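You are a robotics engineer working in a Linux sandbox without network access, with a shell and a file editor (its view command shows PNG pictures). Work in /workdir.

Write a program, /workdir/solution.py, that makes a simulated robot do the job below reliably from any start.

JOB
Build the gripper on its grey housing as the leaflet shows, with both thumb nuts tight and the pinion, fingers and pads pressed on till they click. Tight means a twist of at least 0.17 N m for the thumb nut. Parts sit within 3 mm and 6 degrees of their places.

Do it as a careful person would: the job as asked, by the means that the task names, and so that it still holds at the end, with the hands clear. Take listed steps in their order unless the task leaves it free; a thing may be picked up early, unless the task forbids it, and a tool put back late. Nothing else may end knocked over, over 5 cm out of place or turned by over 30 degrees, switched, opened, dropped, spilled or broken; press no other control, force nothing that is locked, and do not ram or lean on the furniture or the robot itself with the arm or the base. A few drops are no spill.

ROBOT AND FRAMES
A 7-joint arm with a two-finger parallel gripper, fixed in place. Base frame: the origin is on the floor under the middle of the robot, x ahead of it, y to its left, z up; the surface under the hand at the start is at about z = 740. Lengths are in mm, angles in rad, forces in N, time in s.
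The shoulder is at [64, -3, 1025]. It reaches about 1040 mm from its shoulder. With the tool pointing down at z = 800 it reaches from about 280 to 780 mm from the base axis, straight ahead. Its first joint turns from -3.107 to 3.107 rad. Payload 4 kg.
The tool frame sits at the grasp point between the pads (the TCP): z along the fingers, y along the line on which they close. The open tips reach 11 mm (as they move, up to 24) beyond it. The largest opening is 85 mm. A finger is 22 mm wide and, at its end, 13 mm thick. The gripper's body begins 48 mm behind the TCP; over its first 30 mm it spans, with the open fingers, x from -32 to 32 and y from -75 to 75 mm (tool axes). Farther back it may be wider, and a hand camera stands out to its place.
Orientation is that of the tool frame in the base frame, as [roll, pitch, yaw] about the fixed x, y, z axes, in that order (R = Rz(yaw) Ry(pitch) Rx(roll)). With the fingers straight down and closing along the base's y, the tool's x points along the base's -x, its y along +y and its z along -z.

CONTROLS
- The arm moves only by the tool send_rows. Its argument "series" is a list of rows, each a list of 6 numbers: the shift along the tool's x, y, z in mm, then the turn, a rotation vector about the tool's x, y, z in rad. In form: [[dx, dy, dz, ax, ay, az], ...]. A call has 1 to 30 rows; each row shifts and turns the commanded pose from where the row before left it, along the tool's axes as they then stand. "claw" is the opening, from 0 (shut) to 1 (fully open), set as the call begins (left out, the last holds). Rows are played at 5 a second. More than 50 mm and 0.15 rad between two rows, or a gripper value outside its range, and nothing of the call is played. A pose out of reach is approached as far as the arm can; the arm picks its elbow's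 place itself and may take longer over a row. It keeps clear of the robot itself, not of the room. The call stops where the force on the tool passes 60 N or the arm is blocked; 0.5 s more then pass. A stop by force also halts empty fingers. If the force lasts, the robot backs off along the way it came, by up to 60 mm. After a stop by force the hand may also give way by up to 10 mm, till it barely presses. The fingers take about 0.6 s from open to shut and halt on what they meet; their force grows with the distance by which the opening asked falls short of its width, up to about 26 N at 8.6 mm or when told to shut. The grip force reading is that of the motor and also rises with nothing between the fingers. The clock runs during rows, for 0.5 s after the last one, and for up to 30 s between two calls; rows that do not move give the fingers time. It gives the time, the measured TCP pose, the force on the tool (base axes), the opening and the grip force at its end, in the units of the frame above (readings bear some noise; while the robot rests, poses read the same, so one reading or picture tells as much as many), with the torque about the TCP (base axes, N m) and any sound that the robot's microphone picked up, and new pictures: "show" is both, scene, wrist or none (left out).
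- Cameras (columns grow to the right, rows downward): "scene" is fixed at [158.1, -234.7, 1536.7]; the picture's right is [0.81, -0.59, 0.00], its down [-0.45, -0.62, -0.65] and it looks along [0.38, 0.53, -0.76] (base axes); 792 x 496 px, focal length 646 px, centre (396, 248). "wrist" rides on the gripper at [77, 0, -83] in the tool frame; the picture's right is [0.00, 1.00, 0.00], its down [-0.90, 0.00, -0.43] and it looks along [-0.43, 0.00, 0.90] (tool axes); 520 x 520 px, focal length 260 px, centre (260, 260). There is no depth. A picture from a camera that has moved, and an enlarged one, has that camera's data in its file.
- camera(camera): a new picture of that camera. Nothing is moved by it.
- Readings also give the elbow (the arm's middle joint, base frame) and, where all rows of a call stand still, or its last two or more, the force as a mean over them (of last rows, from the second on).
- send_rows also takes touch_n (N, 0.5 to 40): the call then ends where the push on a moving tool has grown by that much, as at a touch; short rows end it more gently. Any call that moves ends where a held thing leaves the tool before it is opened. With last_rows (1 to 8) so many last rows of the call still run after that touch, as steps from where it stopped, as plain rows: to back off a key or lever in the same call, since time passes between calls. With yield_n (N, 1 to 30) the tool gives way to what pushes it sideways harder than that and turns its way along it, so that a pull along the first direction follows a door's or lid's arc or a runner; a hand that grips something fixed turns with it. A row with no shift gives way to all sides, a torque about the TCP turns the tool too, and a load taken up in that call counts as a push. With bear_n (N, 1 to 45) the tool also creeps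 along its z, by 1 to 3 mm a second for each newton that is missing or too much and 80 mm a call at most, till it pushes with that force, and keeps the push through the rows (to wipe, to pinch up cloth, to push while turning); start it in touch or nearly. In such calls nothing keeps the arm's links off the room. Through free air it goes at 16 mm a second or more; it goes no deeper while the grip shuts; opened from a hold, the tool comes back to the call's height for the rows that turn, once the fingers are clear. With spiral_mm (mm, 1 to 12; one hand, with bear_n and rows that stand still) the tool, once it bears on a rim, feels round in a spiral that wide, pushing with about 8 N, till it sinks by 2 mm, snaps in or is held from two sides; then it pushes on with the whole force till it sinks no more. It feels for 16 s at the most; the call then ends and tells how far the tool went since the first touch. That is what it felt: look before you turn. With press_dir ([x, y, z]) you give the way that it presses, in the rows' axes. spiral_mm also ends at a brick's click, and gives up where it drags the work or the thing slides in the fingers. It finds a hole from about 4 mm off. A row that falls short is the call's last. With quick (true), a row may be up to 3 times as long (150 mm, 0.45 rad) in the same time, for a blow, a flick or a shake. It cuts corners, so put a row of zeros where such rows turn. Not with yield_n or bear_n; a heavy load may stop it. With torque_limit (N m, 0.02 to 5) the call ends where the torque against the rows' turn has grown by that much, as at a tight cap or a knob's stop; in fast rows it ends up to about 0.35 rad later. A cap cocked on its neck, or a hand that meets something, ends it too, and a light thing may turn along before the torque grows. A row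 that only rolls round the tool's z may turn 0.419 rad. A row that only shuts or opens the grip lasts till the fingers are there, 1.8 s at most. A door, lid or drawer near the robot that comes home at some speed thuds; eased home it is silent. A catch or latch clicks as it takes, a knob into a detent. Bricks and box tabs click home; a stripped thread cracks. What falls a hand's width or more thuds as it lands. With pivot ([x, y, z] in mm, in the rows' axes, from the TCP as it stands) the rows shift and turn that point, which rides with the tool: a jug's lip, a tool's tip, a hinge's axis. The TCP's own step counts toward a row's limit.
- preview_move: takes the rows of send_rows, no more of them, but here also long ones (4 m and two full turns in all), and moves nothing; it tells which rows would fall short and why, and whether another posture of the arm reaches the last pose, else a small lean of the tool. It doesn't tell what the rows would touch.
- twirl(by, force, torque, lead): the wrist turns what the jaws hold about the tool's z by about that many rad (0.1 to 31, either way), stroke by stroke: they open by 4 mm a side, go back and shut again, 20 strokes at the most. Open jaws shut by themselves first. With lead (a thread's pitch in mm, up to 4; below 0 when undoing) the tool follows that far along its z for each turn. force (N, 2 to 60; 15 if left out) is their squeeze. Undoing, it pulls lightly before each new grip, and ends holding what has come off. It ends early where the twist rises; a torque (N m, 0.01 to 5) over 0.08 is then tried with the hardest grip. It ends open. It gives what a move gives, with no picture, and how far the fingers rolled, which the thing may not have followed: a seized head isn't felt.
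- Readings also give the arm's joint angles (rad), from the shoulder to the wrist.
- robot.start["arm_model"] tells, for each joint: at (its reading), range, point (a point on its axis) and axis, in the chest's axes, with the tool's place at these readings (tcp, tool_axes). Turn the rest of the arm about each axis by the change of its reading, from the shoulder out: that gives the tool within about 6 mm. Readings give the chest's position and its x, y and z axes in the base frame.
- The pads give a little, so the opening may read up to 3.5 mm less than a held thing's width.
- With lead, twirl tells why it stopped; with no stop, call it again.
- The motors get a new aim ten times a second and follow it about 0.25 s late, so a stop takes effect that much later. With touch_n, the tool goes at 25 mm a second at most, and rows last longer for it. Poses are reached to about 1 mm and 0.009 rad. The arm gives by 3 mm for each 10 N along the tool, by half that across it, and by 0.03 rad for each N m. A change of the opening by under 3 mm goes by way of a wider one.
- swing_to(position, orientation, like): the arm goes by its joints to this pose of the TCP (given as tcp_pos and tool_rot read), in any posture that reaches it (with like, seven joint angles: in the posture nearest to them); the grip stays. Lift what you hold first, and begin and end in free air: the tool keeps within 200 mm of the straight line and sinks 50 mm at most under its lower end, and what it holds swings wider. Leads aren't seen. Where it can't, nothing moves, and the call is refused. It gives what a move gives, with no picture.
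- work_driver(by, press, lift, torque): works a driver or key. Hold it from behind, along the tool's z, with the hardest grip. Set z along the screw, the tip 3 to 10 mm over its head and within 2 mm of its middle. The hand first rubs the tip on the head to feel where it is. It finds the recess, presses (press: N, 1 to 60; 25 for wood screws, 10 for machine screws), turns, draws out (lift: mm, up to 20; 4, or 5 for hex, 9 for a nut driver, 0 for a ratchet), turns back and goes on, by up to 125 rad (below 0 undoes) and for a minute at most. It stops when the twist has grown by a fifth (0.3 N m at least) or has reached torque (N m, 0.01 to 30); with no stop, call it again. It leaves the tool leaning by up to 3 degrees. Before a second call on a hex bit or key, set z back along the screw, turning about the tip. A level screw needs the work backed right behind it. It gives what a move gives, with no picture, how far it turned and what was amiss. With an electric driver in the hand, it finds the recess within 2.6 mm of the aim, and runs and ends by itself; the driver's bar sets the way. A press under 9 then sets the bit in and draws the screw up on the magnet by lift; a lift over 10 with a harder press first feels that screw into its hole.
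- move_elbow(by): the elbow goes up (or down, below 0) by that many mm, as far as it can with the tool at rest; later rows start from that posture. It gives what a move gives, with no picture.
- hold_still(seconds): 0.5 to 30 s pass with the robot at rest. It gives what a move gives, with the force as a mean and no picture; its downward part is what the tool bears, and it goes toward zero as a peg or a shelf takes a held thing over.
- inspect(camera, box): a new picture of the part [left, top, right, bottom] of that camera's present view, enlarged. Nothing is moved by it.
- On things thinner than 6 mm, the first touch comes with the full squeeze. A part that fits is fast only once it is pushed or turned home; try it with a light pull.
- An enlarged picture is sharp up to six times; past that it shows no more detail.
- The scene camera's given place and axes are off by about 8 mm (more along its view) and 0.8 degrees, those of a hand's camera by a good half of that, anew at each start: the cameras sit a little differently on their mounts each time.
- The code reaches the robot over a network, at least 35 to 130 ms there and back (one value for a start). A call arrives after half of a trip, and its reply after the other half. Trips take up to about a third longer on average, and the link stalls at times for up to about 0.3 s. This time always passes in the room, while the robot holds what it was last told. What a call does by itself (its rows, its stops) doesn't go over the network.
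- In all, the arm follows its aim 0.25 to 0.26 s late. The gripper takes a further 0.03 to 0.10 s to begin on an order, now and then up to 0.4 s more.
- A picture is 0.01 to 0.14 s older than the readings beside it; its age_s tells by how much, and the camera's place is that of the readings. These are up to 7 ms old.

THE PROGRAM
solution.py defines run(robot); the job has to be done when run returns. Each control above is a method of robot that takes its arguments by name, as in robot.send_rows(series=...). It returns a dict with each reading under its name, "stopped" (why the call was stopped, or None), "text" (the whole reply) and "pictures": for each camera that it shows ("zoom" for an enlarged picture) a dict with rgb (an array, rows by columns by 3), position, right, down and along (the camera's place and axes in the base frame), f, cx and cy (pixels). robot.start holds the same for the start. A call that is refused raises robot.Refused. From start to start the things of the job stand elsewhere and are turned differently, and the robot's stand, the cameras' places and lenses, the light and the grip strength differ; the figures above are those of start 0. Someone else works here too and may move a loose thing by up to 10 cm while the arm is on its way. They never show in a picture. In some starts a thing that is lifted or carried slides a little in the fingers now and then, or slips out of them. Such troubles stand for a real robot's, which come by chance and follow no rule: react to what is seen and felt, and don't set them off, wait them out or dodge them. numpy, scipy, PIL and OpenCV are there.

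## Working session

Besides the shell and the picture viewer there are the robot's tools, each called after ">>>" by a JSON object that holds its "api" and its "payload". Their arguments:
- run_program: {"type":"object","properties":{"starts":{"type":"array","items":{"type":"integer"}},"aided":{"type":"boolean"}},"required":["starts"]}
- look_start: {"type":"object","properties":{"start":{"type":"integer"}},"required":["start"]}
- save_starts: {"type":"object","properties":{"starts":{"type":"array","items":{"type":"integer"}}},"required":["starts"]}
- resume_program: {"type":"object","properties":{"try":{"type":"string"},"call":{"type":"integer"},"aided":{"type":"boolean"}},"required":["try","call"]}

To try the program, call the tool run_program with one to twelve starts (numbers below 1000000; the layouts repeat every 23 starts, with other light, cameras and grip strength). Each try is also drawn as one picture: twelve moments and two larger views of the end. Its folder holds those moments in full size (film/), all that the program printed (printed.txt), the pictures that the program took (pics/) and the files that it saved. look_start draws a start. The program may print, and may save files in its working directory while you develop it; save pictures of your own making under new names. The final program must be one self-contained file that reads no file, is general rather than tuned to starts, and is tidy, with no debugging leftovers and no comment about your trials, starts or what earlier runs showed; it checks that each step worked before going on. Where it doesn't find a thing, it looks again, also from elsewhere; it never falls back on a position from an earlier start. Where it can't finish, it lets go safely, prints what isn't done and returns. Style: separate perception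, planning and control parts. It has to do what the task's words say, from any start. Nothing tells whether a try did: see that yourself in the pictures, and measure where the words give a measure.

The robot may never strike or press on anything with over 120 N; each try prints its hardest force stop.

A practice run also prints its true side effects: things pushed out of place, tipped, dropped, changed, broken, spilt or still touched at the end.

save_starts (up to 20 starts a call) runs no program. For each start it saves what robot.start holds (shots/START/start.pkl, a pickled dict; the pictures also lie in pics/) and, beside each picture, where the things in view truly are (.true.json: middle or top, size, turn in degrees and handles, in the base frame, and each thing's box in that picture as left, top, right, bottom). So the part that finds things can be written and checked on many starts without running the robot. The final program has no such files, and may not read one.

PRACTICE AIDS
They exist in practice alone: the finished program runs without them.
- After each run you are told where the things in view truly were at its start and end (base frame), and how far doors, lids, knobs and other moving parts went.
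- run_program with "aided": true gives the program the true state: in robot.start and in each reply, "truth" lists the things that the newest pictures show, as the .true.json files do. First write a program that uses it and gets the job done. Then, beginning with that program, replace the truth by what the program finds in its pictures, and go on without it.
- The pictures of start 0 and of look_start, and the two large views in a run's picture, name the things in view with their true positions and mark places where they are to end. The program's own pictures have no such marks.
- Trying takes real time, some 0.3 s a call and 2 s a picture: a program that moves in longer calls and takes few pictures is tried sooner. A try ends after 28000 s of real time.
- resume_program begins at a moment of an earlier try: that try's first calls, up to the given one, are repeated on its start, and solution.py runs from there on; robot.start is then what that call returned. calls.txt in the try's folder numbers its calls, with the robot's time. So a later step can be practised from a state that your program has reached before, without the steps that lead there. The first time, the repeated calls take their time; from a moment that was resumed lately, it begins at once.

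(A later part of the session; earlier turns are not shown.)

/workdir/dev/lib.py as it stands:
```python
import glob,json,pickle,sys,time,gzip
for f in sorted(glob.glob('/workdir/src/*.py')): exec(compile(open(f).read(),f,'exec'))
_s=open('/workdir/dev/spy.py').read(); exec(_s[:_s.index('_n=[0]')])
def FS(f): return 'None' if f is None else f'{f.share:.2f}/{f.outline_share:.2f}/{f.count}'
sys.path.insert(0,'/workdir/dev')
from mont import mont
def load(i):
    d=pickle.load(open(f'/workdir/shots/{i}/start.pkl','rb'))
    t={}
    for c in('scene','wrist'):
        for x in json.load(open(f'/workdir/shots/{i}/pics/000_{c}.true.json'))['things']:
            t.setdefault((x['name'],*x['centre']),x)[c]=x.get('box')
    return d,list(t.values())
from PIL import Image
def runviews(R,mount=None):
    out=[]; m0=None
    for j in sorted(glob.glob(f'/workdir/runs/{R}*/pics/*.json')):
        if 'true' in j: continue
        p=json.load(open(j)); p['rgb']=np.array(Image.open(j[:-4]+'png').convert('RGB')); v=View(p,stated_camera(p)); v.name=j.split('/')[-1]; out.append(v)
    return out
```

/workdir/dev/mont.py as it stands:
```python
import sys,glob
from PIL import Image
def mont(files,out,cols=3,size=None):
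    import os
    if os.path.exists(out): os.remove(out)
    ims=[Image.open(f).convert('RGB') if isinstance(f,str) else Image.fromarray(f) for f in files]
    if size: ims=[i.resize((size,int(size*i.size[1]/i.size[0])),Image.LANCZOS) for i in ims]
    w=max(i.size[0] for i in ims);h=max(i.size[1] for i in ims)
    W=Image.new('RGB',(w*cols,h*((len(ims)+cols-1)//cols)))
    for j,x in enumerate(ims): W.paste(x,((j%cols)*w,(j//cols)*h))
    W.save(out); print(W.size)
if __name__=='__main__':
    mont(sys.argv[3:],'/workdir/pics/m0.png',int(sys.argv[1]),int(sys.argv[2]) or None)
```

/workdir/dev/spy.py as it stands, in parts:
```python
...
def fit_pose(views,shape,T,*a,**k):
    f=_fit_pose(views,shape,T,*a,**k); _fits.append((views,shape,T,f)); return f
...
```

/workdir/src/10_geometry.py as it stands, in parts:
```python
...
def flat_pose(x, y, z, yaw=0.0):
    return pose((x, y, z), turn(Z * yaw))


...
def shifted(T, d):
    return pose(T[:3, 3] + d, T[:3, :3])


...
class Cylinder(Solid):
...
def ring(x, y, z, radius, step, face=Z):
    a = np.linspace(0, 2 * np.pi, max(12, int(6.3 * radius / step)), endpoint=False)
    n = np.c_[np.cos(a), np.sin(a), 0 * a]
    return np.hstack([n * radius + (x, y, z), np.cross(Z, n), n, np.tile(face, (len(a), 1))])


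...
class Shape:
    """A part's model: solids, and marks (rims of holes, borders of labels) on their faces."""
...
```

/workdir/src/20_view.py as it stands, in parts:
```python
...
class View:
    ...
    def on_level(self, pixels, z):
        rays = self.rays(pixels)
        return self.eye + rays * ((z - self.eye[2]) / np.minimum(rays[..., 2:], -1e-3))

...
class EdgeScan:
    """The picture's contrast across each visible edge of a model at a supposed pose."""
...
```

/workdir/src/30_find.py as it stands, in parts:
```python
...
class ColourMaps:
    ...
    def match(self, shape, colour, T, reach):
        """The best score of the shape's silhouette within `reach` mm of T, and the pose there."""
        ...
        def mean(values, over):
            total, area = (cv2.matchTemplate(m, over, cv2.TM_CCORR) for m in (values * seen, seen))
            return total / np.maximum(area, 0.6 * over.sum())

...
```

```bash
cd /workdir; sed -E 's/ stops so far.*//' runs/018_start2/printed.txt | head -330 | cut -c1-215 | head -175
```

```text
    #1 send_1 {'claw': 0.23529411764705882} t=3 p=[441.5, 129.4, 1073.5] F=[-0.3, -0.02, 0.12] M=-0.01 o=20.0 j3=-1.13 j7=2.44
    #2 swing  t=10 p=[524.3, 110.8, 1084.9] F=[0.0, -0.4, -0.6] M=0.0 o=20.0 j3=-0.04 j7=-0.01
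    #4 swing  t=14 p=[476.7, -11.6, 939.0] F=[-0.5, -0.8, 0.7] M=0.03 o=20.0 j3=-0.01 j7=0.29
    #6 swing  t=18 p=[516.8, 101.6, 938.7] F=[-0.4, -0.4, 0.1] M=0.0 o=20.0 j3=0.02 j7=-0.76
    #8 swing  t=22 p=[626.1, 224.9, 939.2] F=[0.4, -0.2, 0.2] M=0.01 o=20.0 j3=0.02 j7=-1.74
    #10 swing  t=26 p=[516.7, 168.1, 954.7] F=[0.4, 1.1, -0.1] M=0.0 o=20.0 j3=0.04 j7=-2.70
    #12 swing  t=33 p=[414.3, 221.6, 939.0] F=[0.2, 0.0, -0.6] M=0.01 o=20.0 j3=-0.01 j7=-0.30
    #14 swing  t=37 p=[504.5, 141.8, 938.5] F=[-1.2, 0.5, -0.2] M=0.02 o=20.0 j3=-0.00 j7=0.79
    #16 swing  t=41 p=[660.2, 92.1, 938.7] F=[-0.2, 0.1, -0.2] M=-0.05 o=20.0 j3=-0.00 j7=1.77
  housing 3.1s ([521.7, 120.1, 741.39], [-0.0, 0.0, -1.571]) ([5.21, 4.09, -5.32], [0.002, -0.003, 0.002]) [np.float64(0.7), np.float64(0.62), np.float64(0.68), np.float64(0.6), np.float64(0.75), np.float64(0.8), np
    #18 swing  t=50 p=[522.1, 126.3, 1043.9] F=[1.4, 0.8, 0.6] M=-0.04 o=20.0 j3=0.00 j7=-0.00
  tell cover 0.98/0.97/414 n=3 0.2s ([665.4, 106.4, 745.3], 119, 0) [400, 400, 400] d001_tell_cover
  tell blue rack 0.69/0.62/608 n=4 0.4s ([608.5, -74.0, 758.4], 126, 0) [290, 290, -256, -256] d002_tell_blue_rack
  tell red rack 0.73/0.88/697 n=4 0.5s ([426.6, 193.5, 758.4], -79, 0) [372, 372, -197, -197] d003_tell_red_rack
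  tell blue finger 0.83/0.95/382 n=1 0.1s ([319.0, 90.2, 784.4], 69, 0) [272] d004_tell_blue_finger
  tell servo 0.80/0.93/313 n=2 0.1s ([571.1, 263.0, 765.8], 10, 0) [206, 93] d005_tell_servo
  tell sensor pad 0.87/0.84/210 n=1 0.0s ([389.1, -8.6, 753.3], 172, 0) [164] d006_tell_sensor_pad
  tell rubber pad 0.81/0.84/167 n=1 0.0s ([471.2, 463.5, 753.3], 132, 0) [113] d007_tell_rubber_pad
  tell pinion 0.81/0.83/457 n=1 0.1s ([630.1, 320.1, 750.4], 12, 0) [306] d008_tell_pinion
  tell thumb nut at the blue end 0.55/0.37/128 n=2 0.0s ([719.9, -31.0, 748.4], -4, 0) [31, 31] d009_tell_thumb_nut_a
  tell thumb nut at the blue end 0.79/0.72/130 n=1 0.0s ([491.3, -139.7, 748.4], 4, 0) [84] d010_tell_thumb_nut_a
  tell thumb nut at the red end 0.54/0.34/128 n=2 0.0s ([719.9, -31.0, 748.4], -4, 0) [28, 28] d011_tell_thumb_nut_a
  looked 4.6s unsure: ['thumb nut at the red end', 'red finger']
    #31 swing  t=58 p=[524.9, -145.1, 1043.6] F=[0.0, -0.5, 0.6] M=-0.01 o=20.0 j3=0.01 j7=-0.00
  tell thumb nut at the red end 0.67/0.63/128 n=1 0.0s ([719.4, -30.5, 748.4], -4, 0) [57] d012_tell_thumb_nut_a
  looked 0.2s unsure: ['red finger']
    #34 swing  t=61 p=[518.3, 396.5, 1043.1] F=[-0.6, 0.3, 0.4] M=0.0 o=20.0 j3=-0.01 j7=-0.01
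  looked 0.2s unsure: ['red finger']
    #36 swing  t=63 p=[618.3, 308.9, 1041.1] F=[-0.8, -0.4, 0.4] M=0.0 o=20.0 j3=0.03 j7=-0.00
  tell red finger 0.35/0.27/222 n=1 0.1s ([346.1, 171.7, 784.4], 94, 0) [-24] d013_tell_red_finger
  looked 0.4s unsure: ['red finger']
    #39 swing  t=66 p=[654.4, -74.4, 1043.7] F=[-0.2, -0.1, 0.1] M=0.01 o=20.0 j3=-0.00 j7=-0.01
  looked 0.2s unsure: ['red finger']
    #41 swing  t=69 p=[395.0, -73.9, 1044.2] F=[-0.3, -0.4, 0.5] M=0.02 o=20.0 j3=0.01 j7=-0.01
  tell red finger 0.72/0.87/424 n=2 0.1s ([349.2, 171.9, 784.4], 3, 0) [223, 223] d014_tell_red_finger
  looked 0.4s unsure: []
== servo (call 43, t=69, cpu 13)
    #44 swing  t=72 p=[550.4, 259.9, 935.1] F=[-0.7, 0.8, -0.4] M=-0.01 o=20.0 j3=-0.02 j7=-0.02
  looked 0.1s unsure: []
  fitting 0.0s (19.8, 33.8, 39, np.float64(0.77))
    #46 send_1 {'claw': 0.39764705882352935} t=74 p=[550.4, 260.1, 935.6] F=[-0.05, -0.13, -0.19] M=0.05 o=34.0 j3=-0.02 j7=-0.02
    #47 swing  t=75 p=[571.2, 263.4, 869.9] F=[-0.6, -0.1, 0.1] M=0.02 o=34.0 j3=-0.00 j7=-0.30
    #48 send_2 {'touch_n': 8} t=78 p=[571.3, 262.7, 823.7] F=[0.1, 0.6, 1.3] M=-0.01 o=34.0 j3=-0.00 j7=-0.29
  confirm servo 0.91/0.98/288 ([-0.26, -0.15, -0.0], [-0.0, -0.0, -0.007]) d016_confirm_servo
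    #50 swing  t=79 p=[570.7, 262.7, 822.3] F=[0.2, -0.1, -0.7] M=-0.02 o=34.0 j3=0.00 j7=-0.30
    #51 send_9 {'touch_n': 5} t=81 p=[571.2, 262.5, 784.5] F=[0.4, 0.7, 0.4] M=-0.01 o=34.0 j3=0.00 j7=-0.30
    #52 send_1 {'claw': 0.0} t=82 p=[571.2, 262.5, 784.5] F=[-0.21, 0.41, -0.22] M=0.01 o=20.1 j3=0.00 j7=-0.30
    #53 send_3  t=83 p=[572.5, 263.8, 809.9] F=[-0.2, -0.8, -0.9] M=0.0 o=20.1 j3=0.00 j7=-0.30
  inhand servo [('0.89/0.96/286', [0.14, 0.05, 0.17], [0.001, -0.001, 0.001]), ('0.88/0.95/286', [0.22, 0.07, -0.06], [0.002, -0.004, 0.001])] d017_hand_servo
    #55 send_21  t=88 p=[522.8, 131.5, 869.6] F=[0.4, 0.9, 0.2] M=-0.01 o=20.1 j3=0.43 j7=-1.58
    #56 swing  t=90 p=[521.7, 130.1, 870.6] F=[-0.2, -0.4, -0.6] M=-0.04 o=20.1 j3=0.02 j7=-1.83
    #57 send_2 {'touch_n': 8} t=92 p=[520.7, 129.7, 834.8] F=[-0.6, -0.1, 0.0] M=-0.02 o=20.1 j3=0.03 j7=-1.83
  inhand servo [('0.94/0.99/286', [0.06, -0.09, 0.03], [0.001, 0.0, -0.0]), ('0.95/0.99/286', [0.14, -0.08, -0.05], [0.001, 0.001, -0.001])] d018_hand_servo
    #59 swing  t=93 p=[521.9, 130.6, 827.5] F=[-0.4, -0.6, -1.0] M=-0.03 o=20.1 j3=0.03 j7=-1.83
    #60 send_10 {'touch_n': 3} t=96 p=[521.6, 130.6, 810.5] F=[0.1, 0.3, 0.7] M=0.0 o=20.1 j3=0.03 j7=-1.83 stopped in row 10: the force on the tool changed by as much as was asked; the commanded pose now lies on th
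  insert True ([-0.33, -0.08, -0.19], [0.002, -0.003, -0.002]) []
    #61 send_1 {'claw': 0.3305882352941177} t=97 p=[521.5, 130.6, 810.4] F=[0.5, -0.02, -0.03] M=-0.01 o=28.0 j3=0.03 j7=-1.83
    #62 send_2  t=98 p=[521.2, 131.1, 836.3] F=[-0.3, -0.5, -0.4] M=-0.02 o=28.0 j3=0.04 j7=-1.83
    #63 send_2  t=99 p=[521.0, 130.0, 871.7] F=[0.3, -0.2, -0.6] M=-0.02 o=28.0 j3=0.04 j7=-1.82
    #64 swing  t=109 p=[516.1, 126.0, 893.4] F=[-0.4, 0.7, -0.4] M=0.0 o=28.0 j3=-0.03 j7=1.56
    #66 swing  t=119 p=[526.6, 134.9, 893.0] F=[0.1, -0.5, 0.4] M=0.0 o=28.0 j3=0.04 j7=-1.55
  onseat servo 0.88/0.97/433 views=2 off [-0.4, -0.06, 0.04] [0.1, -0.1, -0.0] d019_seat_servo
== pinion (call 67, t=119, cpu 14)
    #68 swing  t=129 p=[516.6, 125.7, 893.5] F=[-1.1, 0.4, -0.4] M=-0.02 o=28.0 j3=-0.02 j7=1.56
    #70 swing  t=139 p=[527.2, 134.9, 893.4] F=[-0.1, 1.0, 0.8] M=0.02 o=28.0 j3=0.02 j7=-1.55
  onseat servo 0.89/0.97/437 views=2 off [-0.43, -0.13, 0.19] [0.1, -0.0, -0.0] d020_seat_servo
    #72 swing  t=144 p=[609.6, 316.0, 935.5] F=[0.7, -0.3, -0.3] M=-0.02 o=28.0 j3=-0.02 j7=-0.02
  looked 0.1s unsure: []
  fitting 0.1s (16.1, 30.1, 22, np.float64(0.0))
    #74 send_1 {'claw': 0.35411764705882354} t=146 p=[609.7, 315.9, 935.9] F=[-0.07, -0.2, -0.09] M=0.0 o=30.1 j3=-0.02 j7=-0.02
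    #75 swing  t=147 p=[629.9, 319.5, 880.0] F=[0.1, -0.7, 0.3] M=0.01 o=30.1 j3=-0.01 j7=0.15
    #76 send_3 {'touch_n': 8} t=151 p=[629.5, 320.9, 796.6] F=[-0.4, -0.4, 0.2] M=0.02 o=30.1 j3=-0.01 j7=0.14
  confirm pinion 0.90/0.94/435 ([-0.16, -0.38, 0.0], [0.0, 0.0, -0.001]) d021_confirm_pinion
    #78 swing  t=152 p=[630.4, 320.0, 797.1] F=[-0.6, -0.8, -0.6] M=0.01 o=30.1 j3=-0.01 j7=0.15
    #79 send_6 {'touch_n': 5} t=154 p=[629.5, 319.5, 773.2] F=[0.3, -1.1, 0.3] M=0.01 o=30.1 j3=-0.01 j7=0.15
    #80 send_1 {'claw': 0.0} t=155 p=[629.6, 319.5, 773.6] F=[0.15, 0.05, 0.2] M=-0.01 o=15.0 j3=-0.01 j7=0.15
    #81 send_3  t=156 p=[629.2, 319.2, 800.0] F=[0.3, 1.3, -0.4] M=0.0 o=15.0 j3=-0.02 j7=0.15
  inhand pinion [('0.83/0.93/251', [0.08, 0.09, 0.46], [0.0, -0.0, 0.0]), ('0.84/0.94/255', [0.13, 0.09, 0.18], [0.0, -0.011, 0.0])] d022_hand_pinion
    #83 send_18  t=161 p=[519.8, 121.3, 871.3] F=[-0.4, -0.1, -0.2] M=0.02 o=15.0 j3=0.07 j7=0.01
    #84 swing  t=162 p=[520.5, 120.8, 870.9] F=[0.0, -0.2, -0.3] M=0.0 o=15.0 j3=0.01 j7=-0.02
    #85 send_1 {'touch_n': 8} t=163 p=[520.2, 119.5, 858.4] F=[0.0, 0.2, 0.1] M=0.02 o=15.0 j3=0.01 j7=-0.02
  inhand pinion [('0.87/0.93/254', [0.06, 0.01, -0.09], [0.0, -0.0, 0.0]), ('0.87/0.95/255', [0.26, 0.03, -0.56], [0.0, -0.008, 0.0])] d023_hand_pinion
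    #87 swing  t=164 p=[521.1, 119.9, 851.4] F=[-0.4, 0.5, -0.4] M=0.0 o=15.0 j3=0.01 j7=-0.02
    #88 send_7 {'touch_n': 3} t=166 p=[521.3, 120.0, 840.9] F=[0.0, -0.6, -1.9] M=0.02 o=15.0 j3=0.01 j7=-0.02 heard: snap stopped in row 7: the force on the tool changed by as much as was asked; the commanded pose 
  insert True ([0.42, -0.37, 0.44], [0.001, 0.001, -0.0]) ['snap']
    #89 send_1 {'claw': 0.27058823529411763} t=167 p=[521.4, 120.3, 841.2] F=[0.11, -0.17, -0.2] M=0.01 o=23.1 j3=0.01 j7=-0.02
    #90 send_2  t=168 p=[521.5, 120.6, 866.6] F=[-0.3, 0.4, 0.1] M=-0.02 o=23.1 j3=0.01 j7=-0.02
    #91 send_1  t=169 p=[521.6, 120.6, 878.1] F=[0.1, -0.4, -0.1] M=0.01 o=23.1 j3=0.01 j7=-0.02
    #92 swing  t=174 p=[516.4, 115.6, 904.1] F=[-0.4, 0.3, -0.1] M=0.01 o=23.1 j3=-0.02 j7=1.56
    #94 swing  t=184 p=[527.0, 125.1, 903.9] F=[-0.2, 0.1, 0.0] M=0.0 o=23.1 j3=0.04 j7=-1.55
  onseat pinion 0.91/0.91/907 views=2 off [-0.12, -0.16, 0.29] [0.0, 0.0, -1.5] d024_seat_pinion
== blue rack (call 95, t=184, cpu 17)
    #96 swing  t=195 p=[516.6, 115.4, 904.1] F=[-0.7, -0.4, 0.2] M=-0.01 o=23.1 j3=-0.04 j7=1.56
    #98 swing  t=204 p=[527.1, 124.4, 904.3] F=[-0.2, 0.7, 0.2] M=0.03 o=23.1 j3=0.03 j7=-1.55
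  onseat pinion 0.91/0.92/903 views=2 off [-0.09, -0.11, 0.49] [0.1, -0.0, -1.4] d025_seat_pinion
    #100 swing  t=210 p=[589.9, -64.9, 936.1] F=[0.1, 0.0, 0.2] M=0.0 o=23.1 j3=-0.00 j7=-0.01
  looked 0.1s unsure: []
  fitting 0.0s (12, 26, 28, np.float64(0.04))
    #102 send_1 {'claw': 0.3058823529411765} t=212 p=[589.9, -64.8, 935.9] F=[0.01, 0.24, 0.17] M=0.01 o=26.1 j3=-0.00 j7=-0.01
    #103 swing  t=215 p=[622.9, -111.1, 879.6] F=[0.6, -0.7, -0.1] M=0.0 o=26.1 j3=-0.03 j7=0.82
    #104 send_3 {'touch_n': 8} t=218 p=[620.2, -109.7, 807.9] F=[0.0, -0.3, -0.7] M=0.03 o=26.1 j3=-0.03 j7=0.81
  confirm blue rack 0.84/0.87/491 ([0.56, 0.19, -0.0], [-0.0, -0.0, -0.002]) d026_confirm_blue_rack
    #106 swing  t=219 p=[622.2, -110.0, 807.5] F=[0.5, 0.6, -0.1] M=0.01 o=26.1 j3=-0.03 j7=0.81
    #107 send_7 {'touch_n': 5} t=221 p=[623.3, -110.1, 779.7] F=[-0.6, 0.0, 0.0] M=-0.04 o=26.1 j3=-0.03 j7=0.81
    #108 send_1 {'claw': 0.0} t=222 p=[623.3, -110.0, 779.7] F=[0.03, -0.16, 0.13] M=-0.02 o=12.3 j3=-0.03 j7=0.81
    #109 send_3  t=224 p=[620.4, -111.2, 805.2] F=[0.3, 0.1, -0.2] M=0.01 o=12.3 j3=-0.03 j7=0.81
  inhand blue rack [('0.82/0.82/468', [0.13, -0.1, -0.13], [0.002, 0.001, -0.001]), ('0.80/0.79/464', [0.26, -0.07, -0.11], [0.002, 0.009, -0.001])] d027_hand_blue_rack
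    #111 send_18  t=228 p=[522.6, 82.5, 887.0] F=[0.0, -0.1, -0.6] M=-0.02 o=12.3 j3=0.11 j7=-0.11
    #112 swing  t=229 p=[522.9, 81.8, 886.4] F=[0.2, -0.2, 0.4] M=-0.02 o=12.3 j3=0.03 j7=-0.16
    #113 send_1 {'touch_n': 8} t=231 p=[522.9, 81.8, 863.2] F=[0.6, -0.1, -0.9] M=-0.03 o=12.3 j3=0.00 j7=-0.17
  inhand blue rack [('0.71/0.83/468', [0.16, -0.01, 0.03], [0.001, 0.0, -0.001]), ('0.79/0.79/466', [0.43, -0.04, 0.82], [0.002, 0.046, -0.0])] d028_hand_blue_rack
    #115 swing  t=232 p=[522.7, 81.7, 855.2] F=[0.2, -0.2, -0.4] M=-0.01 o=12.3 j3=0.00 j7=-0.17
    #116 send_8 {'touch_n': 3} t=234 p=[522.9, 81.8, 843.7] F=[0.1, -0.7, 0.9] M=-0.03 o=12.3 j3=-0.00 j7=-0.17 stopped in row 8: the force on the tool changed by as much as was asked; the commanded pose now lies on
  insert True ([0.01, -0.42, 0.29], [-0.002, -0.001, 0.004]) []
    #117 send_1 {'claw': 0.2388235294117647} t=235 p=[522.9, 81.8, 843.7] F=[-0.18, -0.03, -0.12] M=0.0 o=20.2 j3=-0.00 j7=-0.17
    #118 send_2  t=236 p=[523.7, 81.9, 868.9] F=[-0.9, 1.0, 0.1] M=0.0 o=20.2 j3=-0.00 j7=-0.17
    #119 send_1  t=237 p=[523.9, 83.7, 893.4] F=[-0.7, 0.5, -0.5] M=0.0 o=20.2 j3=-0.00 j7=-0.17
    #120 swing  t=243 p=[526.8, 115.0, 916.4] F=[0.6, 0.0, -0.1] M=0.01 o=20.2 j3=-0.02 j7=1.57
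    #122 swing  t=253 p=[538.4, 124.4, 917.0] F=[0.4, -0.6, 0.0] M=0.0 o=20.2 j3=0.03 j7=-1.56
  onseat blue rack 0.88/0.90/769 views=2 off [0.06, 0.37, 1.24] [0.0, 0.1, 0.2] d029_seat_blue_rack
== red rack (call 123, t=253, cpu 19)
    #124 swing  t=263 p=[516.5, 115.4, 904.5] F=[-0.6, -0.6, 0.4] M=-0.01 o=20.2 j3=-0.04 j7=1.55
    #126 swing  t=273 p=[526.9, 124.3, 904.1] F=[-0.7, -0.1, -0.8] M=0.0 o=20.2 j3=0.02 j7=-1.55
  onseat pinion 0.91/0.90/866 views=2 off [0.17, -0.11, 0.37] [0.1, -0.0, -2.0] d030_seat_pinion
    #128 swing  t=279 p=[405.9, 190.2, 935.9] F=[-0.3, 1.3, 0.1] M=-0.03 o=20.2 j3=-0.04 j7=-0.04
  looked 0.1s unsure: []
  fitting 0.0s (12, 26, 28, np.float64(0.01))
    #130 send_1 {'claw': 0.3058823529411765} t=280 p=[406.0, 190.1, 935.8] F=[-0.02, 0.09, 0.13] M=-0.02 o=25.9 j3=-0.04 j7=-0.03
    #131 swing  t=282 p=[429.9, 232.6, 880.2] F=[0.8, 0.0, -0.7] M=-0.04 o=25.9 j3=0.02 j7=-0.36
    #132 send_3 {'touch_n': 8} t=285 p=[430.0, 232.5, 806.5] F=[0.3, 0.0, -0.4] M=-0.03 o=25.9 j3=0.02 j7=-0.35
  confirm red rack 0.81/0.86/521 ([0.5, 0.65, -0.0], [-0.0, -0.0, 0.001]) d031_confirm_red_rack
    #134 swing  t=286 p=[430.1, 232.6, 808.0] F=[0.0, 0.8, -0.9] M=-0.02 o=25.9 j3=0.02 j7=-0.35
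    #135 send_7 {'touch_n': 5} t=288 p=[430.3, 231.9, 779.9] F=[-0.3, 0.4, -0.1] M=0.01 o=25.9 j3=0.02 j7=-0.35
    #136 send_1 {'claw': 0.0} t=289 p=[430.4, 232.0, 779.9] F=[-0.1, -0.01, 0.12] M=-0.01 o=11.9 j3=0.02 j7=-0.35
    #137 send_3  t=290 p=[430.2, 230.7, 805.0] F=[0.5, 0.0, -0.7] M=0.03 o=11.9 j3=0.02 j7=-0.35
  inhand red rack [('0.64/0.73/472', [-0.25, 0.12, -0.43], [0.001, -0.001, 0.001]), ('0.69/0.77/470', [-0.68, 0.22, 0.17], [0.0, -0.018, -0.0])] d032_hand_red_rack
    #139 send_12  t=294 p=[524.0, 159.3, 898.8] F=[0.2, -0.3, -0.3] M=0.0 o=11.9 j3=0.08 j7=-0.28
    #140 swing  t=295 p=[521.8, 158.3, 898.4] F=[-0.2, -0.4, 0.6] M=0.02 o=11.9 j3=0.00 j7=-0.33
    #141 send_2 {'touch_n': 8} t=297 p=[520.5, 160.4, 860.3] F=[0.5, 0.8, -0.7] M=0.02 o=11.9 j3=0.00 j7=-0.33
  inhand red rack [('0.73/0.71/451', [-0.06, 0.09, 0.07], [0.001, 0.0, -0.001]), ('0.72/0.71/450', [-0.12, 0.11, 0.18], [0.0, -0.001, -0.001])] d033_hand_red_rack
    #143 swing  t=298 p=[522.0, 159.2, 855.4] F=[0.3, -0.4, -0.2] M=0.02 o=11.9 j3=0.00 j7=-0.33
    #144 send_8 {'touch_n': 3} t=300 p=[522.0, 157.8, 843.9] F=[0.4, 0.2, 0.9] M=-0.02 o=11.9 j3=0.00 j7=-0.32 stopped in row 8: the force on the tool changed by as much as was asked; the commanded pose now lies on 
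  insert True ([0.89, 0.02, 0.56], [-0.002, 0.001, 0.004]) []
    #145 send_1 {'claw': 0.2341176470588235} t=301 p=[522.0, 157.8, 843.8] F=[0.02, 0.05, 0.21] M=0.02 o=20.0 j3=0.00 j7=-0.32
    #146 send_2  t=302 p=[521.1, 157.3, 869.5] F=[0.5, -0.1, -0.6] M=-0.02 o=20.0 j3=0.00 j7=-0.32
    #147 send_1  t=303 p=[521.8, 157.5, 893.2] F=[-0.1, 0.1, 0.1] M=-0.02 o=20.0 j3=0.00 j7=-0.32
    #148 swing  t=309 p=[506.5, 114.9, 917.1] F=[-0.4, 0.1, -0.2] M=-0.02 o=20.0 j3=0.01 j7=1.58
    #150 swing  t=319 p=[516.6, 123.9, 916.9] F=[0.2, 0.1, 0.4] M=0.03 o=20.0 j3=0.03 j7=-1.56
  onseat red rack 0.88/0.93/762 views=2 off [0.2, 0.26, 0.64] [-0.1, -0.0, 0.2] d034_seat_red_rack
== cover (call 151, t=319, cpu 22)
    #152 swing  t=325 p=[644.4, 109.5, 935.8] F=[-0.4, 0.0, 0.7] M=-0.05 o=20.0 j3=-0.01 j7=-0.02
  looked 0.1s unsure: []
  fitting 0.0s (58, 72, 22, np.float64(0.11))
    #154 send_1 {'claw': 0.8470588235294118} t=326 p=[644.5, 109.4, 935.9] F=[0.04, 0.05, 0.07] M=0.0 o=72.5 j3=-0.01 j7=-0.01
    #155 swing  t=330 p=[665.7, 106.3, 868.4] F=[-1.1, 1.2, -0.2] M=0.01 o=72.5 j3=0.02 j7=-1.22
    #156 send_3 {'touch_n': 8} t=334 p=[662.5, 107.6, 784.1] F=[0.1, 0.1, -0.5] M=0.01 o=72.5 j3=0.02 j7=-1.22
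  confirm cover 0.94/0.95/379 ([-0.13, 0.23, -0.0], [0.0, -0.0, 0.001]) d035_confirm_cover
    #158 swing  t=335 p=[665.1, 106.4, 783.9] F=[0.2, 0.1, -0.2] M=-0.03 o=72.5 j3=0.02 j7=-1.22
    #159 send_6 {'touch_n': 5} t=337 p=[665.6, 106.1, 763.0] F=[0.2, 0.7, 0.7] M=0.0 o=72.5 j3=0.03 j7=-1.21
    #160 send_1 {'claw': 0.0} t=338 p=[665.6, 106.0, 762.9] F=[-0.07, -0.08, 0.11] M=0.0 o=58.2 j3=0.03 j7=-1.21
    #161 send_3  t=340 p=[665.3, 105.1, 787.2] F=[0.0, -0.1, -1.5] M=-0.02 o=58.2 j3=0.03 j7=-1.21
  inhand cover [('0.89/0.90/334', [-0.02, 0.11, -0.2], [-0.0, 0.0, 0.003]), ('0.93/0.92/334', [-0.04, 0.12, -0.27], [-0.001, -0.001, 0.003])] d036_hand_cover
    #163 send_30  t=347 p=[522.4, 120.7, 884.1] F=[-0.6, -0.2, -1.9] M=0.02 o=58.2 j3=-0.64 j7=0.93
    #164 send_1  t=348 p=[522.3, 120.9, 883.9] F=[-0.02, -0.25, -2.12] M=0.0 o=58.2 j3=-0.64 j7=0.93
    #165 swing  t=350 p=[522.1, 120.9, 883.4] F=[0.7, 0.3, -2.2] M=0.08 o=58.2 j3=0.01 j7=1.33
    #166 send_1 {'touch_n': 8} t=351 p=[521.1, 120.7, 870.0] F=[-0.5, 0.3, -1.7] M=0.01 o=58.2 j3=0.01 j7=1.33
  inhand cover [('0.90/0.92/334', [-0.27, -0.13, 0.37], [-0.001, -0.002, 0.002]), ('0.90/0.92/334', [-0.28, -0.13, 0.33], [-0.001, -0.005, 0.001])] d037_hand_cover
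    #168 swing  t=352 p=[521.1, 120.6, 864.7] F=[-0.1, -0.6, -2.1] M=0.01 o=58.2 j3=0.01 j7=1.33
    #169 send_14 {'touch_n': 3} t=356 p=[521.9, 119.6, 837.7] F=[-0.5, -0.5, -1.1] M=-0.01 o=58.2 j3=0.00 j7=1.33 stopped in row 14: the force on the tool changed by as much as was asked; the commanded pose now lies
  insert True ([1.05, 0.06, 0.23], [-0.004, -0.004, 0.002]) []
    #170 send_1 {'claw': 0.7788235294117647} t=357 p=[522.0, 119.6, 837.8] F=[0.14, 0.29, -0.34] M=0.01 o=66.5 j3=0.00 j7=1.33
    #171 send_2  t=358 p=[521.9, 119.9, 862.7] F=[-0.3, -0.6, 0.8] M=-0.03 o=66.5 j3=0.00 j7=1.33
    #172 send_1  t=358 p=[522.1, 119.6, 874.5] F=[-0.3, 0.0, -0.2] M=0.01 o=66.5 j3=-0.00 j7=1.33
    #173 swing  t=360 p=[517.0, 114.7, 901.1] F=[0.3, -0.7, -0.9] M=0.0 o=66.5 j3=-0.02 j7=1.57
    #175 swing  t=370 p=[527.1, 123.6, 901.1] F=[-0.2, -0.1, -0.2] M=0.02 o=66.5 j3=0.04 j7=-1.54
```

View /workdir/runs/018_start2/film.png

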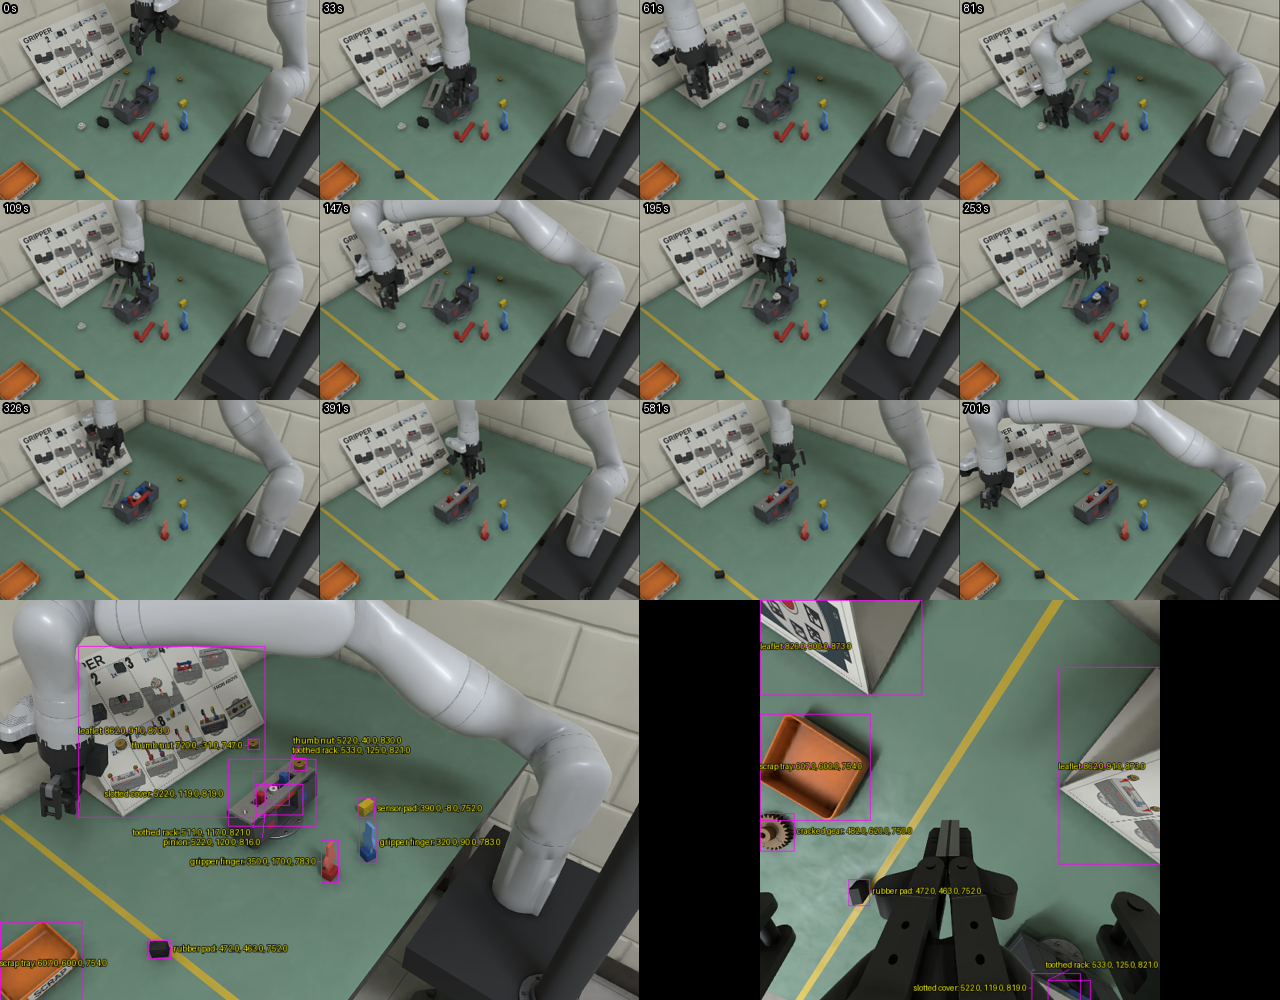

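```bash
cd /workdir; sed -E 's/ ?stops so far: [0-9]+, the hardest at [0-9]+ N//' runs/018_start2/printed.txt | sed -n '176,262p' | cut -c1-200 | grep -v "swing  t="
```

```text
  onseat cover 0.91/0.96/753 views=2 off [1.17, 0.5, 0.6] [-0.0, -0.1, 0.2] d038_seat_cover
== thumb nut at the blue end (call 176, t=370, cpu 23)
  looked 0.1s unsure: []
  fitting 0.0s (24.6, 38.6, 22, np.float64(0.0))
    #179 send_1 {'claw': 0.45411764705882357} t=376 p=[474.4, -127.3, 935.6] F=[-0.05, -0.11, 0.07] M=0.0 o=38.4 j3=-0.02 j7=-0.02
    #181 send_3 {'touch_n': 8} t=382 p=[491.3, -139.9, 788.9] F=[-0.4, 0.0, -0.1] M=0.01 o=38.4 j3=-0.01 j7=-0.02
  confirm thumb nut at the blue end 0.85/0.88/126 ([-0.14, 0.32, 0.0], [-0.0, -0.0, 0.001]) d039_confirm_thumb_nut_a
    #184 send_6 {'touch_n': 5} t=384 p=[490.0, -138.9, 768.1] F=[0.2, 0.3, 0.3] M=0.02 o=38.4 j3=-0.01 j7=-0.02
    #185 send_1 {'claw': 0.0} t=385 p=[490.5, -138.8, 768.4] F=[0.37, 0.3, 0.0] M=0.01 o=24.7 j3=-0.01 j7=-0.02
    #186 send_3  t=386 p=[491.8, -139.2, 794.6] F=[-0.5, 0.3, -0.3] M=0.02 o=24.7 j3=-0.01 j7=-0.02
  inhand thumb nut at the blue end [('0.68/0.60/126', [-0.09, 0.02, -0.15], [0.0, 0.0, 0.0]), ('0.74/0.65/126', [-2.2, -0.17, 2.4], [0.0, 0.015, -0.0])] d040_hand_thumb_nut_a
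    #188 send_19  t=391 p=[521.5, 39.5, 878.1] F=[0.0, -0.6, -0.6] M=-0.01 o=24.7 j3=-0.48 j7=1.06
    #190 send_1 {'touch_n': 8} t=394 p=[522.1, 39.7, 867.0] F=[0.1, -0.7, -0.5] M=-0.04 o=24.7 j3=0.01 j7=1.37
  inhand thumb nut at the blue end [('0.85/0.75/126', [0.02, 0.1, -0.46], [0.0, -0.001, -0.0]), ('0.90/0.84/126', [-1.59, 0.04, 0.88], [0.0, -0.045, 0.0])] d041_hand_thumb_nut_a
    #193 send_7 {'touch_n': 3} t=396 p=[521.9, 39.2, 857.0] F=[-1.8, 0.9, -0.2] M=0.02 o=24.7 j3=-0.02 j7=1.35 stopped in row 3: the force on the tool changed by as much as was asked; the commanded po
    #194 send_23 {'bear_n': 4} t=402 p=[521.7, 40.8, 856.6] F=[1.4, 2.1, 3.0] M=-0.01 o=24.7 j3=0.74 j7=-1.13
    #195 send_5  t=403 p=[521.7, 40.8, 856.6] F=[2.51, 1.6, -2.24] M=0.01 o=24.7 j3=0.74 j7=-1.13
    #196 send_3  t=404 p=[521.7, 40.8, 856.6] F=[1.6, 1.9, 1.9] M=0.01 o=24.7 j3=0.74 j7=-1.13
  insert True ([-0.4, -0.13, 6.91], [0.001, -0.022, -2.988]) []
    #197 send_1 {'claw': 0.38470588235294123} t=405 p=[520.2, 40.6, 856.0] F=[0.05, 0.07, 0.6] M=0.02 o=33.0 j3=0.74 j7=-1.14
    #198 send_2  t=406 p=[518.6, 40.0, 881.9] F=[-0.4, 0.7, 0.1] M=-0.02 o=33.0 j3=0.77 j7=-1.17
    #200 send_1 {'touch_n': 6} t=415 p=[521.6, 41.0, 856.8] F=[0.1, 0.1, 0.4] M=0.02 o=33.0 j3=0.01 j7=1.31
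    #201 twirl {'by': 31, 'force': 15, 'torque': 0.25, 'lead': 1.0} t=479 p=[521.5, 39.9, 854.4] F=[-0.03, 0.04, -0.06] M=0.02 o=37.2 j3=0.99 j7=-2.93 fingers rolled: 17.453 strokes: 6
    #202 twirl {'by': 31, 'force': 15, 'torque': 0.25, 'lead': 1.0} t=550 p=[521.8, 40.3, 852.3] F=[-0.04, 0.03, -0.13] M=0.01 o=35.9 j3=0.96 j7=-2.96 fingers rolled: 15.708 strokes: 6
    #203 twirl {'by': 31, 'force': 15, 'torque': 0.25, 'lead': 1.0} t=576 p=[521.9, 40.5, 852.6] F=[-0.04, -0.37, 0.11] M=0.01 o=35.9 j3=0.51 j7=-1.55 fingers rolled: 2.025 strokes: 3 stopped: the twi
advance: a move did not get through (the force on the tool passed its limit at 66 N (the readings are from after the stop); the commanded pose is now the measured one)
    #205 send_5  t=580 p=[517.4, 60.9, 891.8] F=[-0.7, 0.9, 0.2] M=0.01 o=37.0 j3=0.08 j7=-0.92
== thumb nut at the blue end (call 205, t=580, cpu 24)
  looked 0.1s unsure: []
  fitting 0.3s (24.6, 38.6, 22, np.float64(0.22))
    #208 send_1 {'claw': 0.45411764705882357} t=586 p=[501.7, 44.3, 935.2] F=[-0.05, 0.23, -0.09] M=-0.02 o=38.5 j3=-0.01 j7=-0.02
    #210 send_1 {'touch_n': 8} t=590 p=[521.0, 39.1, 878.6] F=[0.2, 0.0, 0.1] M=-0.02 o=38.5 j3=-0.00 j7=0.86
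  confirm thumb nut at the blue end 0.86/0.88/125 ([-1.94, 3.5, -0.05], [0.0, 0.0, 0.014]) d042_confirm_thumb_nut_a
    #213 send_6 {'touch_n': 5} t=593 p=[524.0, 42.9, 856.6] F=[-0.4, 0.2, 0.3] M=-0.01 o=38.5 j3=-0.01 j7=0.86
    #214 send_1 {'claw': 0.0} t=594 p=[524.5, 43.5, 856.9] F=[-0.49, 0.61, -0.06] M=-0.02 o=24.6 j3=-0.01 j7=0.86
    #215 send_3  t=595 p=[524.2, 42.7, 880.6] F=[0.1, -0.1, 0.1] M=-0.04 o=0.3 j3=-0.01 j7=0.86 stopped in row 3: the held thing left the tool; the commanded pose is now the measured one
advance: the part slipped out of the fingers
    #216 send_2  t=596 p=[523.9, 43.0, 892.7] F=[0.3, -0.4, 0.0] M=0.01 o=0.3 j3=-0.01 j7=0.86
== thumb nut at the blue end (call 216, t=596, cpu 24)
  looked 0.2s unsure: ['thumb nut at the blue end']
  looked 0.2s unsure: ['thumb nut at the blue end']
  looked 0.4s unsure: ['thumb nut at the blue end']
  looked 0.4s unsure: ['thumb nut at the blue end']
  looked 0.2s unsure: ['thumb nut at the blue end']
  tell thumb nut at the blue end 0.63/0.63/54 n=7 0.2s ([738.1, 450.5, 753.6], 180, 90) [20, 20, 13, -46, 20, 20, 12] d043_tell_thumb_nut_a
  looked 0.6s unsure: []
  fitting 0.0s None
  shifting 7.7s None
advance: there is no way to take the thumb nut at the blue end
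    #230 send_1  t=635 p=[518.6, 396.2, 1043.7] F=[0.33, -0.15, -0.42] M=-0.01 o=0.3 j3=-0.03 j7=-0.02
== thumb nut at the blue end (call 230, t=635, cpu 34)
  looked 0.1s unsure: []
  fitting 0.0s None
  shifting 4.4s None
advance: there is no way to take the thumb nut at the blue end
    #233 send_1  t=643 p=[678.7, 418.5, 924.7] F=[0.03, 0.23, -0.01] M=-0.04 o=0.3 j3=-0.01 j7=-0.01
== thumb nut at the blue end (call 233, t=643, cpu 39)
  looked 0.1s unsure: []
  fitting 0.0s None
  shifting 8.2s None
advance: there is no way to take the thumb nut at the blue end
    #236 send_1  t=653 p=[678.7, 418.5, 924.7] F=[0.11, 0.06, 0.27] M=-0.01 o=0.3 j3=-0.01 j7=-0.01
== thumb nut at the blue end (call 236, t=653, cpu 48)
  looked 0.1s unsure: []
  fitting 0.0s None
  shifting 6.8s None
advance: there is no way to take the thumb nut at the blue end
    #239 send_1  t=662 p=[678.6, 418.5, 924.7] F=[0.01, 0.21, 0.23] M=-0.04 o=0.3 j3=-0.01 j7=-0.01
```

```bash
cd /workdir/runs/018_start2; python3 ../../dev/mont.py 4 380 d009* d010* d039* d040* d041* d042* d043* d015* d013* d032* d022* d003*; ls pics | head -8; ls pics | wc -l; head -5 calls.txt
```

```text
(1520, 1140)
000_scene.json
000_scene.png
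000_wrist.json
000_wrist.png
004_wrist.json
004_wrist.png
006_zoom.json
006_zoom.png
176
1 2.6 s send_rows
2 10.3 s swing_to
3 10.4 s camera
4 14.4 s swing_to
5 14.5 s inspect
```

View /workdir/pics/m0.png

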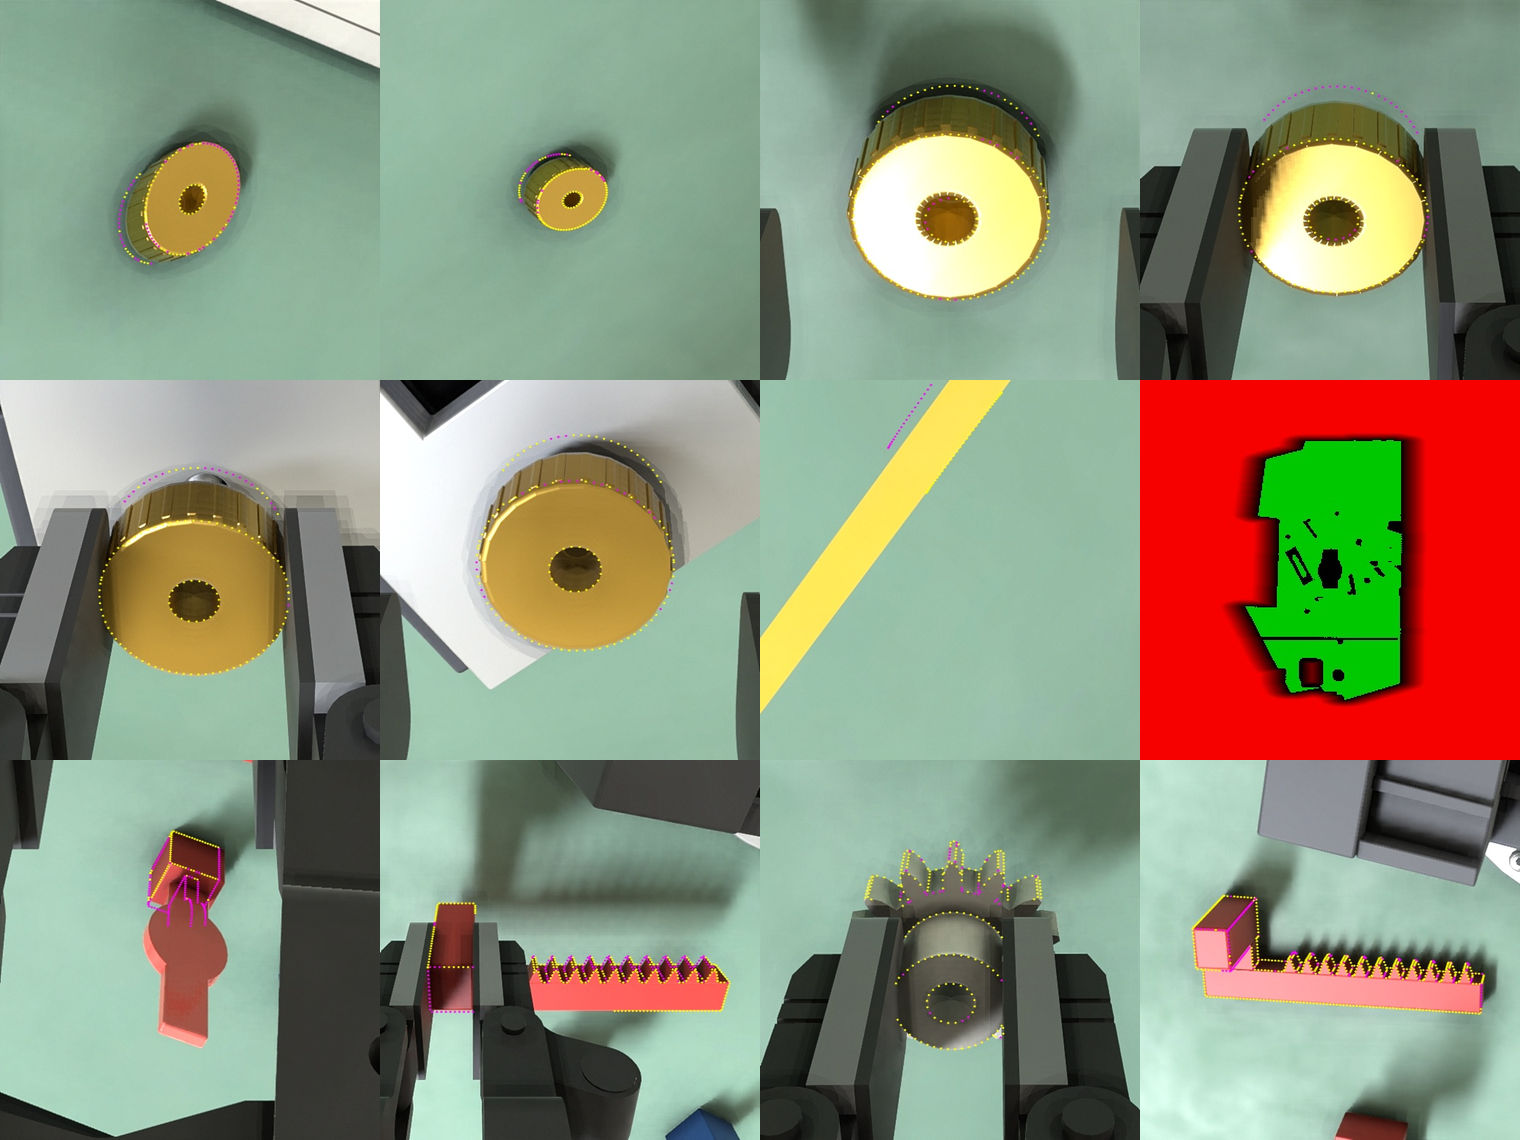

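```bash
cd /workdir; cat > dev/tn.py <<'EOF'
from lib import *
import os
R='/workdir/runs/018_start2/'
vs={v.name:v for v in runviews('018')}
for n,T in (('183',flat_pose(491,-139,741,0)),('188',flat_pose(491.8,-139.2,767,0)),('192',flat_pose(522,39.7,839,0)),('212',flat_pose(522,40,823.5,0))):
    v=[v for k,v in vs.items() if k.startswith(n)]
    if not v: print(n,'none'); continue
    v=v[0]
    top=Shape([Cylinder(0,0,12.35,12,14,.5)],[ring(0,0,14,3.25,1.)],1.)
    f=max((fit_pose([v],top,shifted(T,np.array([dx,dy,0])),(6,6,6,0,0,0),(9,9,9,.01,.01,1e-4)) for dx in(-8,0,8) for dy in (-8,0,8)),key=lambda f:f.merit if f else -999); T=f.T
    out=[]
    for z0 in (0,1,1.5,2,2.5,3,3.5,4):
        s=Shape([Cylinder(0,0,12.35,z0,14,.5)],[ring(0,0,14,3.25,1.)],1.)
        f=fit_pose([v],s,T,(0,)*6,(3,3,3,.01,.01,1e-4)); e=EdgeScan(v,s,f.T,1); o,w=e.match(np.zeros(len(e.points)),.3)
        out.append(f'{z0}:{f.share:.2f}/{(w*np.exp(-(o/e.scale/.15)**2)).mean():.2f}')
    print(n,*out)
EOF
cd dev; ls ../runs/018_start2/pics | grep -E "^(18|19|21)" | tr '\n' ' '; python3 tn.py
```

```text
181_zoom.json 181_zoom.png 183_wrist.json 183_wrist.png 188_zoom.json 188_zoom.png 193_zoom.json 193_zoom.png 199_zoom.json 199_zoom.png 211_wrist.json 211_wrist.png 215_zoom.json 215_zoom.png 183 0:0.80/0.16 1:0.77/0.16 1.5:0.73/0.16 2:0.73/0.15 2.5:0.73/0.15 3:0.74/0.14 3.5:0.77/0.15 4:0.89/0.15Traceback (most recent call last):
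  File "/workdir/dev/tn.py", line 10, in <module>
    f=max((fit_pose([v],top,shifted(T,np.array([dx,dy,0])),(6,6,6,0,0,0),(9,9,9,.01,.01,1e-4)) for dx in(-8,0,8) for dy in (-8,0,8)),key=lambda f:f.merit if f else -999); T=f.T
                                                                                                                                                                             ^^^
AttributeError: 'NoneType' object has no attribute 'T'
```

```bash
cd /workdir/dev; sed -i "s/(('183',flat_pose(491,-139,741,0)),('188',flat_pose(491.8,-139.2,767,0)),('192',flat_pose(522,39.7,839,0)),('212',flat_pose(522,40,823.5,0)))/(('188',flat_pose(491,-139,741,0)),('193',flat_pose(491.8,-139.2,767,0)),('199',flat_pose(522,39.7,839,0)),('215',flat_pose(522,40,823.5,0)))/" tn.py; python3 tn.py
```

```text
Traceback (most recent call last):
  File "/workdir/dev/tn.py", line 10, in <module>
    f=max((fit_pose([v],top,shifted(T,np.array([dx,dy,0])),(6,6,6,0,0,0),(9,9,9,.01,.01,1e-4)) for dx in(-8,0,8) for dy in (-8,0,8)),key=lambda f:f.merit if f else -999); T=f.T
                                                                                                                                                                             ^^^
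AttributeError: 'NoneType' object has no attribute 'T'
```

```bash
cd /workdir/dev; python3 - <<'EOF'
from lib import *
for v in runviews('018'):
    if 178<int(v.name[:3])<235: print(v.name,np.round(v.eye),round(v.f),np.round(v.on_level(v.size/2,750)))
EOF
```

```text
179_zoom.json [ 486.  190. 1001.] 992 [513. 112. 750.]
181_zoom.json [ 536.   51. 1001.] 964 [508. 142. 750.]
183_wrist.json [ 719.  124. 1019.] 260 [592. 100. 750.]
188_zoom.json [699.  42. 867.] 379 [688.  81. 750.]
193_zoom.json [702.  39. 870.] 330 [688.  84. 750.]
199_zoom.json [520. 199. 954.] 330 [503. 121. 750.]
206_zoom.json [496. 190. 984.] 469 [528. 128. 750.]
209_zoom.json [546.  50. 984.] 469 [512. 111. 750.]
211_wrist.json [ 546. -150. 1019.] 260 [ 423. -111.  750.]
215_zoom.json [ 563. -164.  873.] 1570 [ 496. -134.  750.]
220_zoom.json [ 564. -163.  878.] 1310 [ 482. -127.  750.]
225_zoom.json [531. 117. 950.] 1310 [500. -19. 750.]
```

```bash
cd /workdir/dev; ls ../runs/018_start2/pics | grep png | grep -E "^2[2-6]" | tr '\n' ' '; sed -i "s/'188',flat/'215',flat/; s/'193',flat/'220',flat/; s/'199',flat/'225',flat/; s/,('215',flat_pose(522,40,823.5,0))//" tn.py; python3 tn.py
```

```text
220_zoom.png 225_zoom.png 245_wrist.png 249_zoom.png 256_wrist.png 258_wrist.png 261_wrist.png 263_wrist.png 265_wrist.png 267_wrist.png 268_zoom.png 215 0:0.84/0.50 1:0.91/0.51 1.5:0.95/0.55 2:0.96/0.59 2.5:0.96/0.54 3:0.93/0.45 3.5:0.90/0.48 4:0.79/0.47
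220 0:0.74/0.44 1:0.77/0.45 1.5:0.79/0.46 2:0.83/0.48 2.5:0.92/0.49 3:0.92/0.52 3.5:0.90/0.50 4:0.88/0.41
225 0:0.89/0.48 1:0.83/0.47 1.5:0.85/0.47 2:0.87/0.49 2.5:0.86/0.49 3:0.87/0.48 3.5:0.92/0.43 4:0.94/0.51
```

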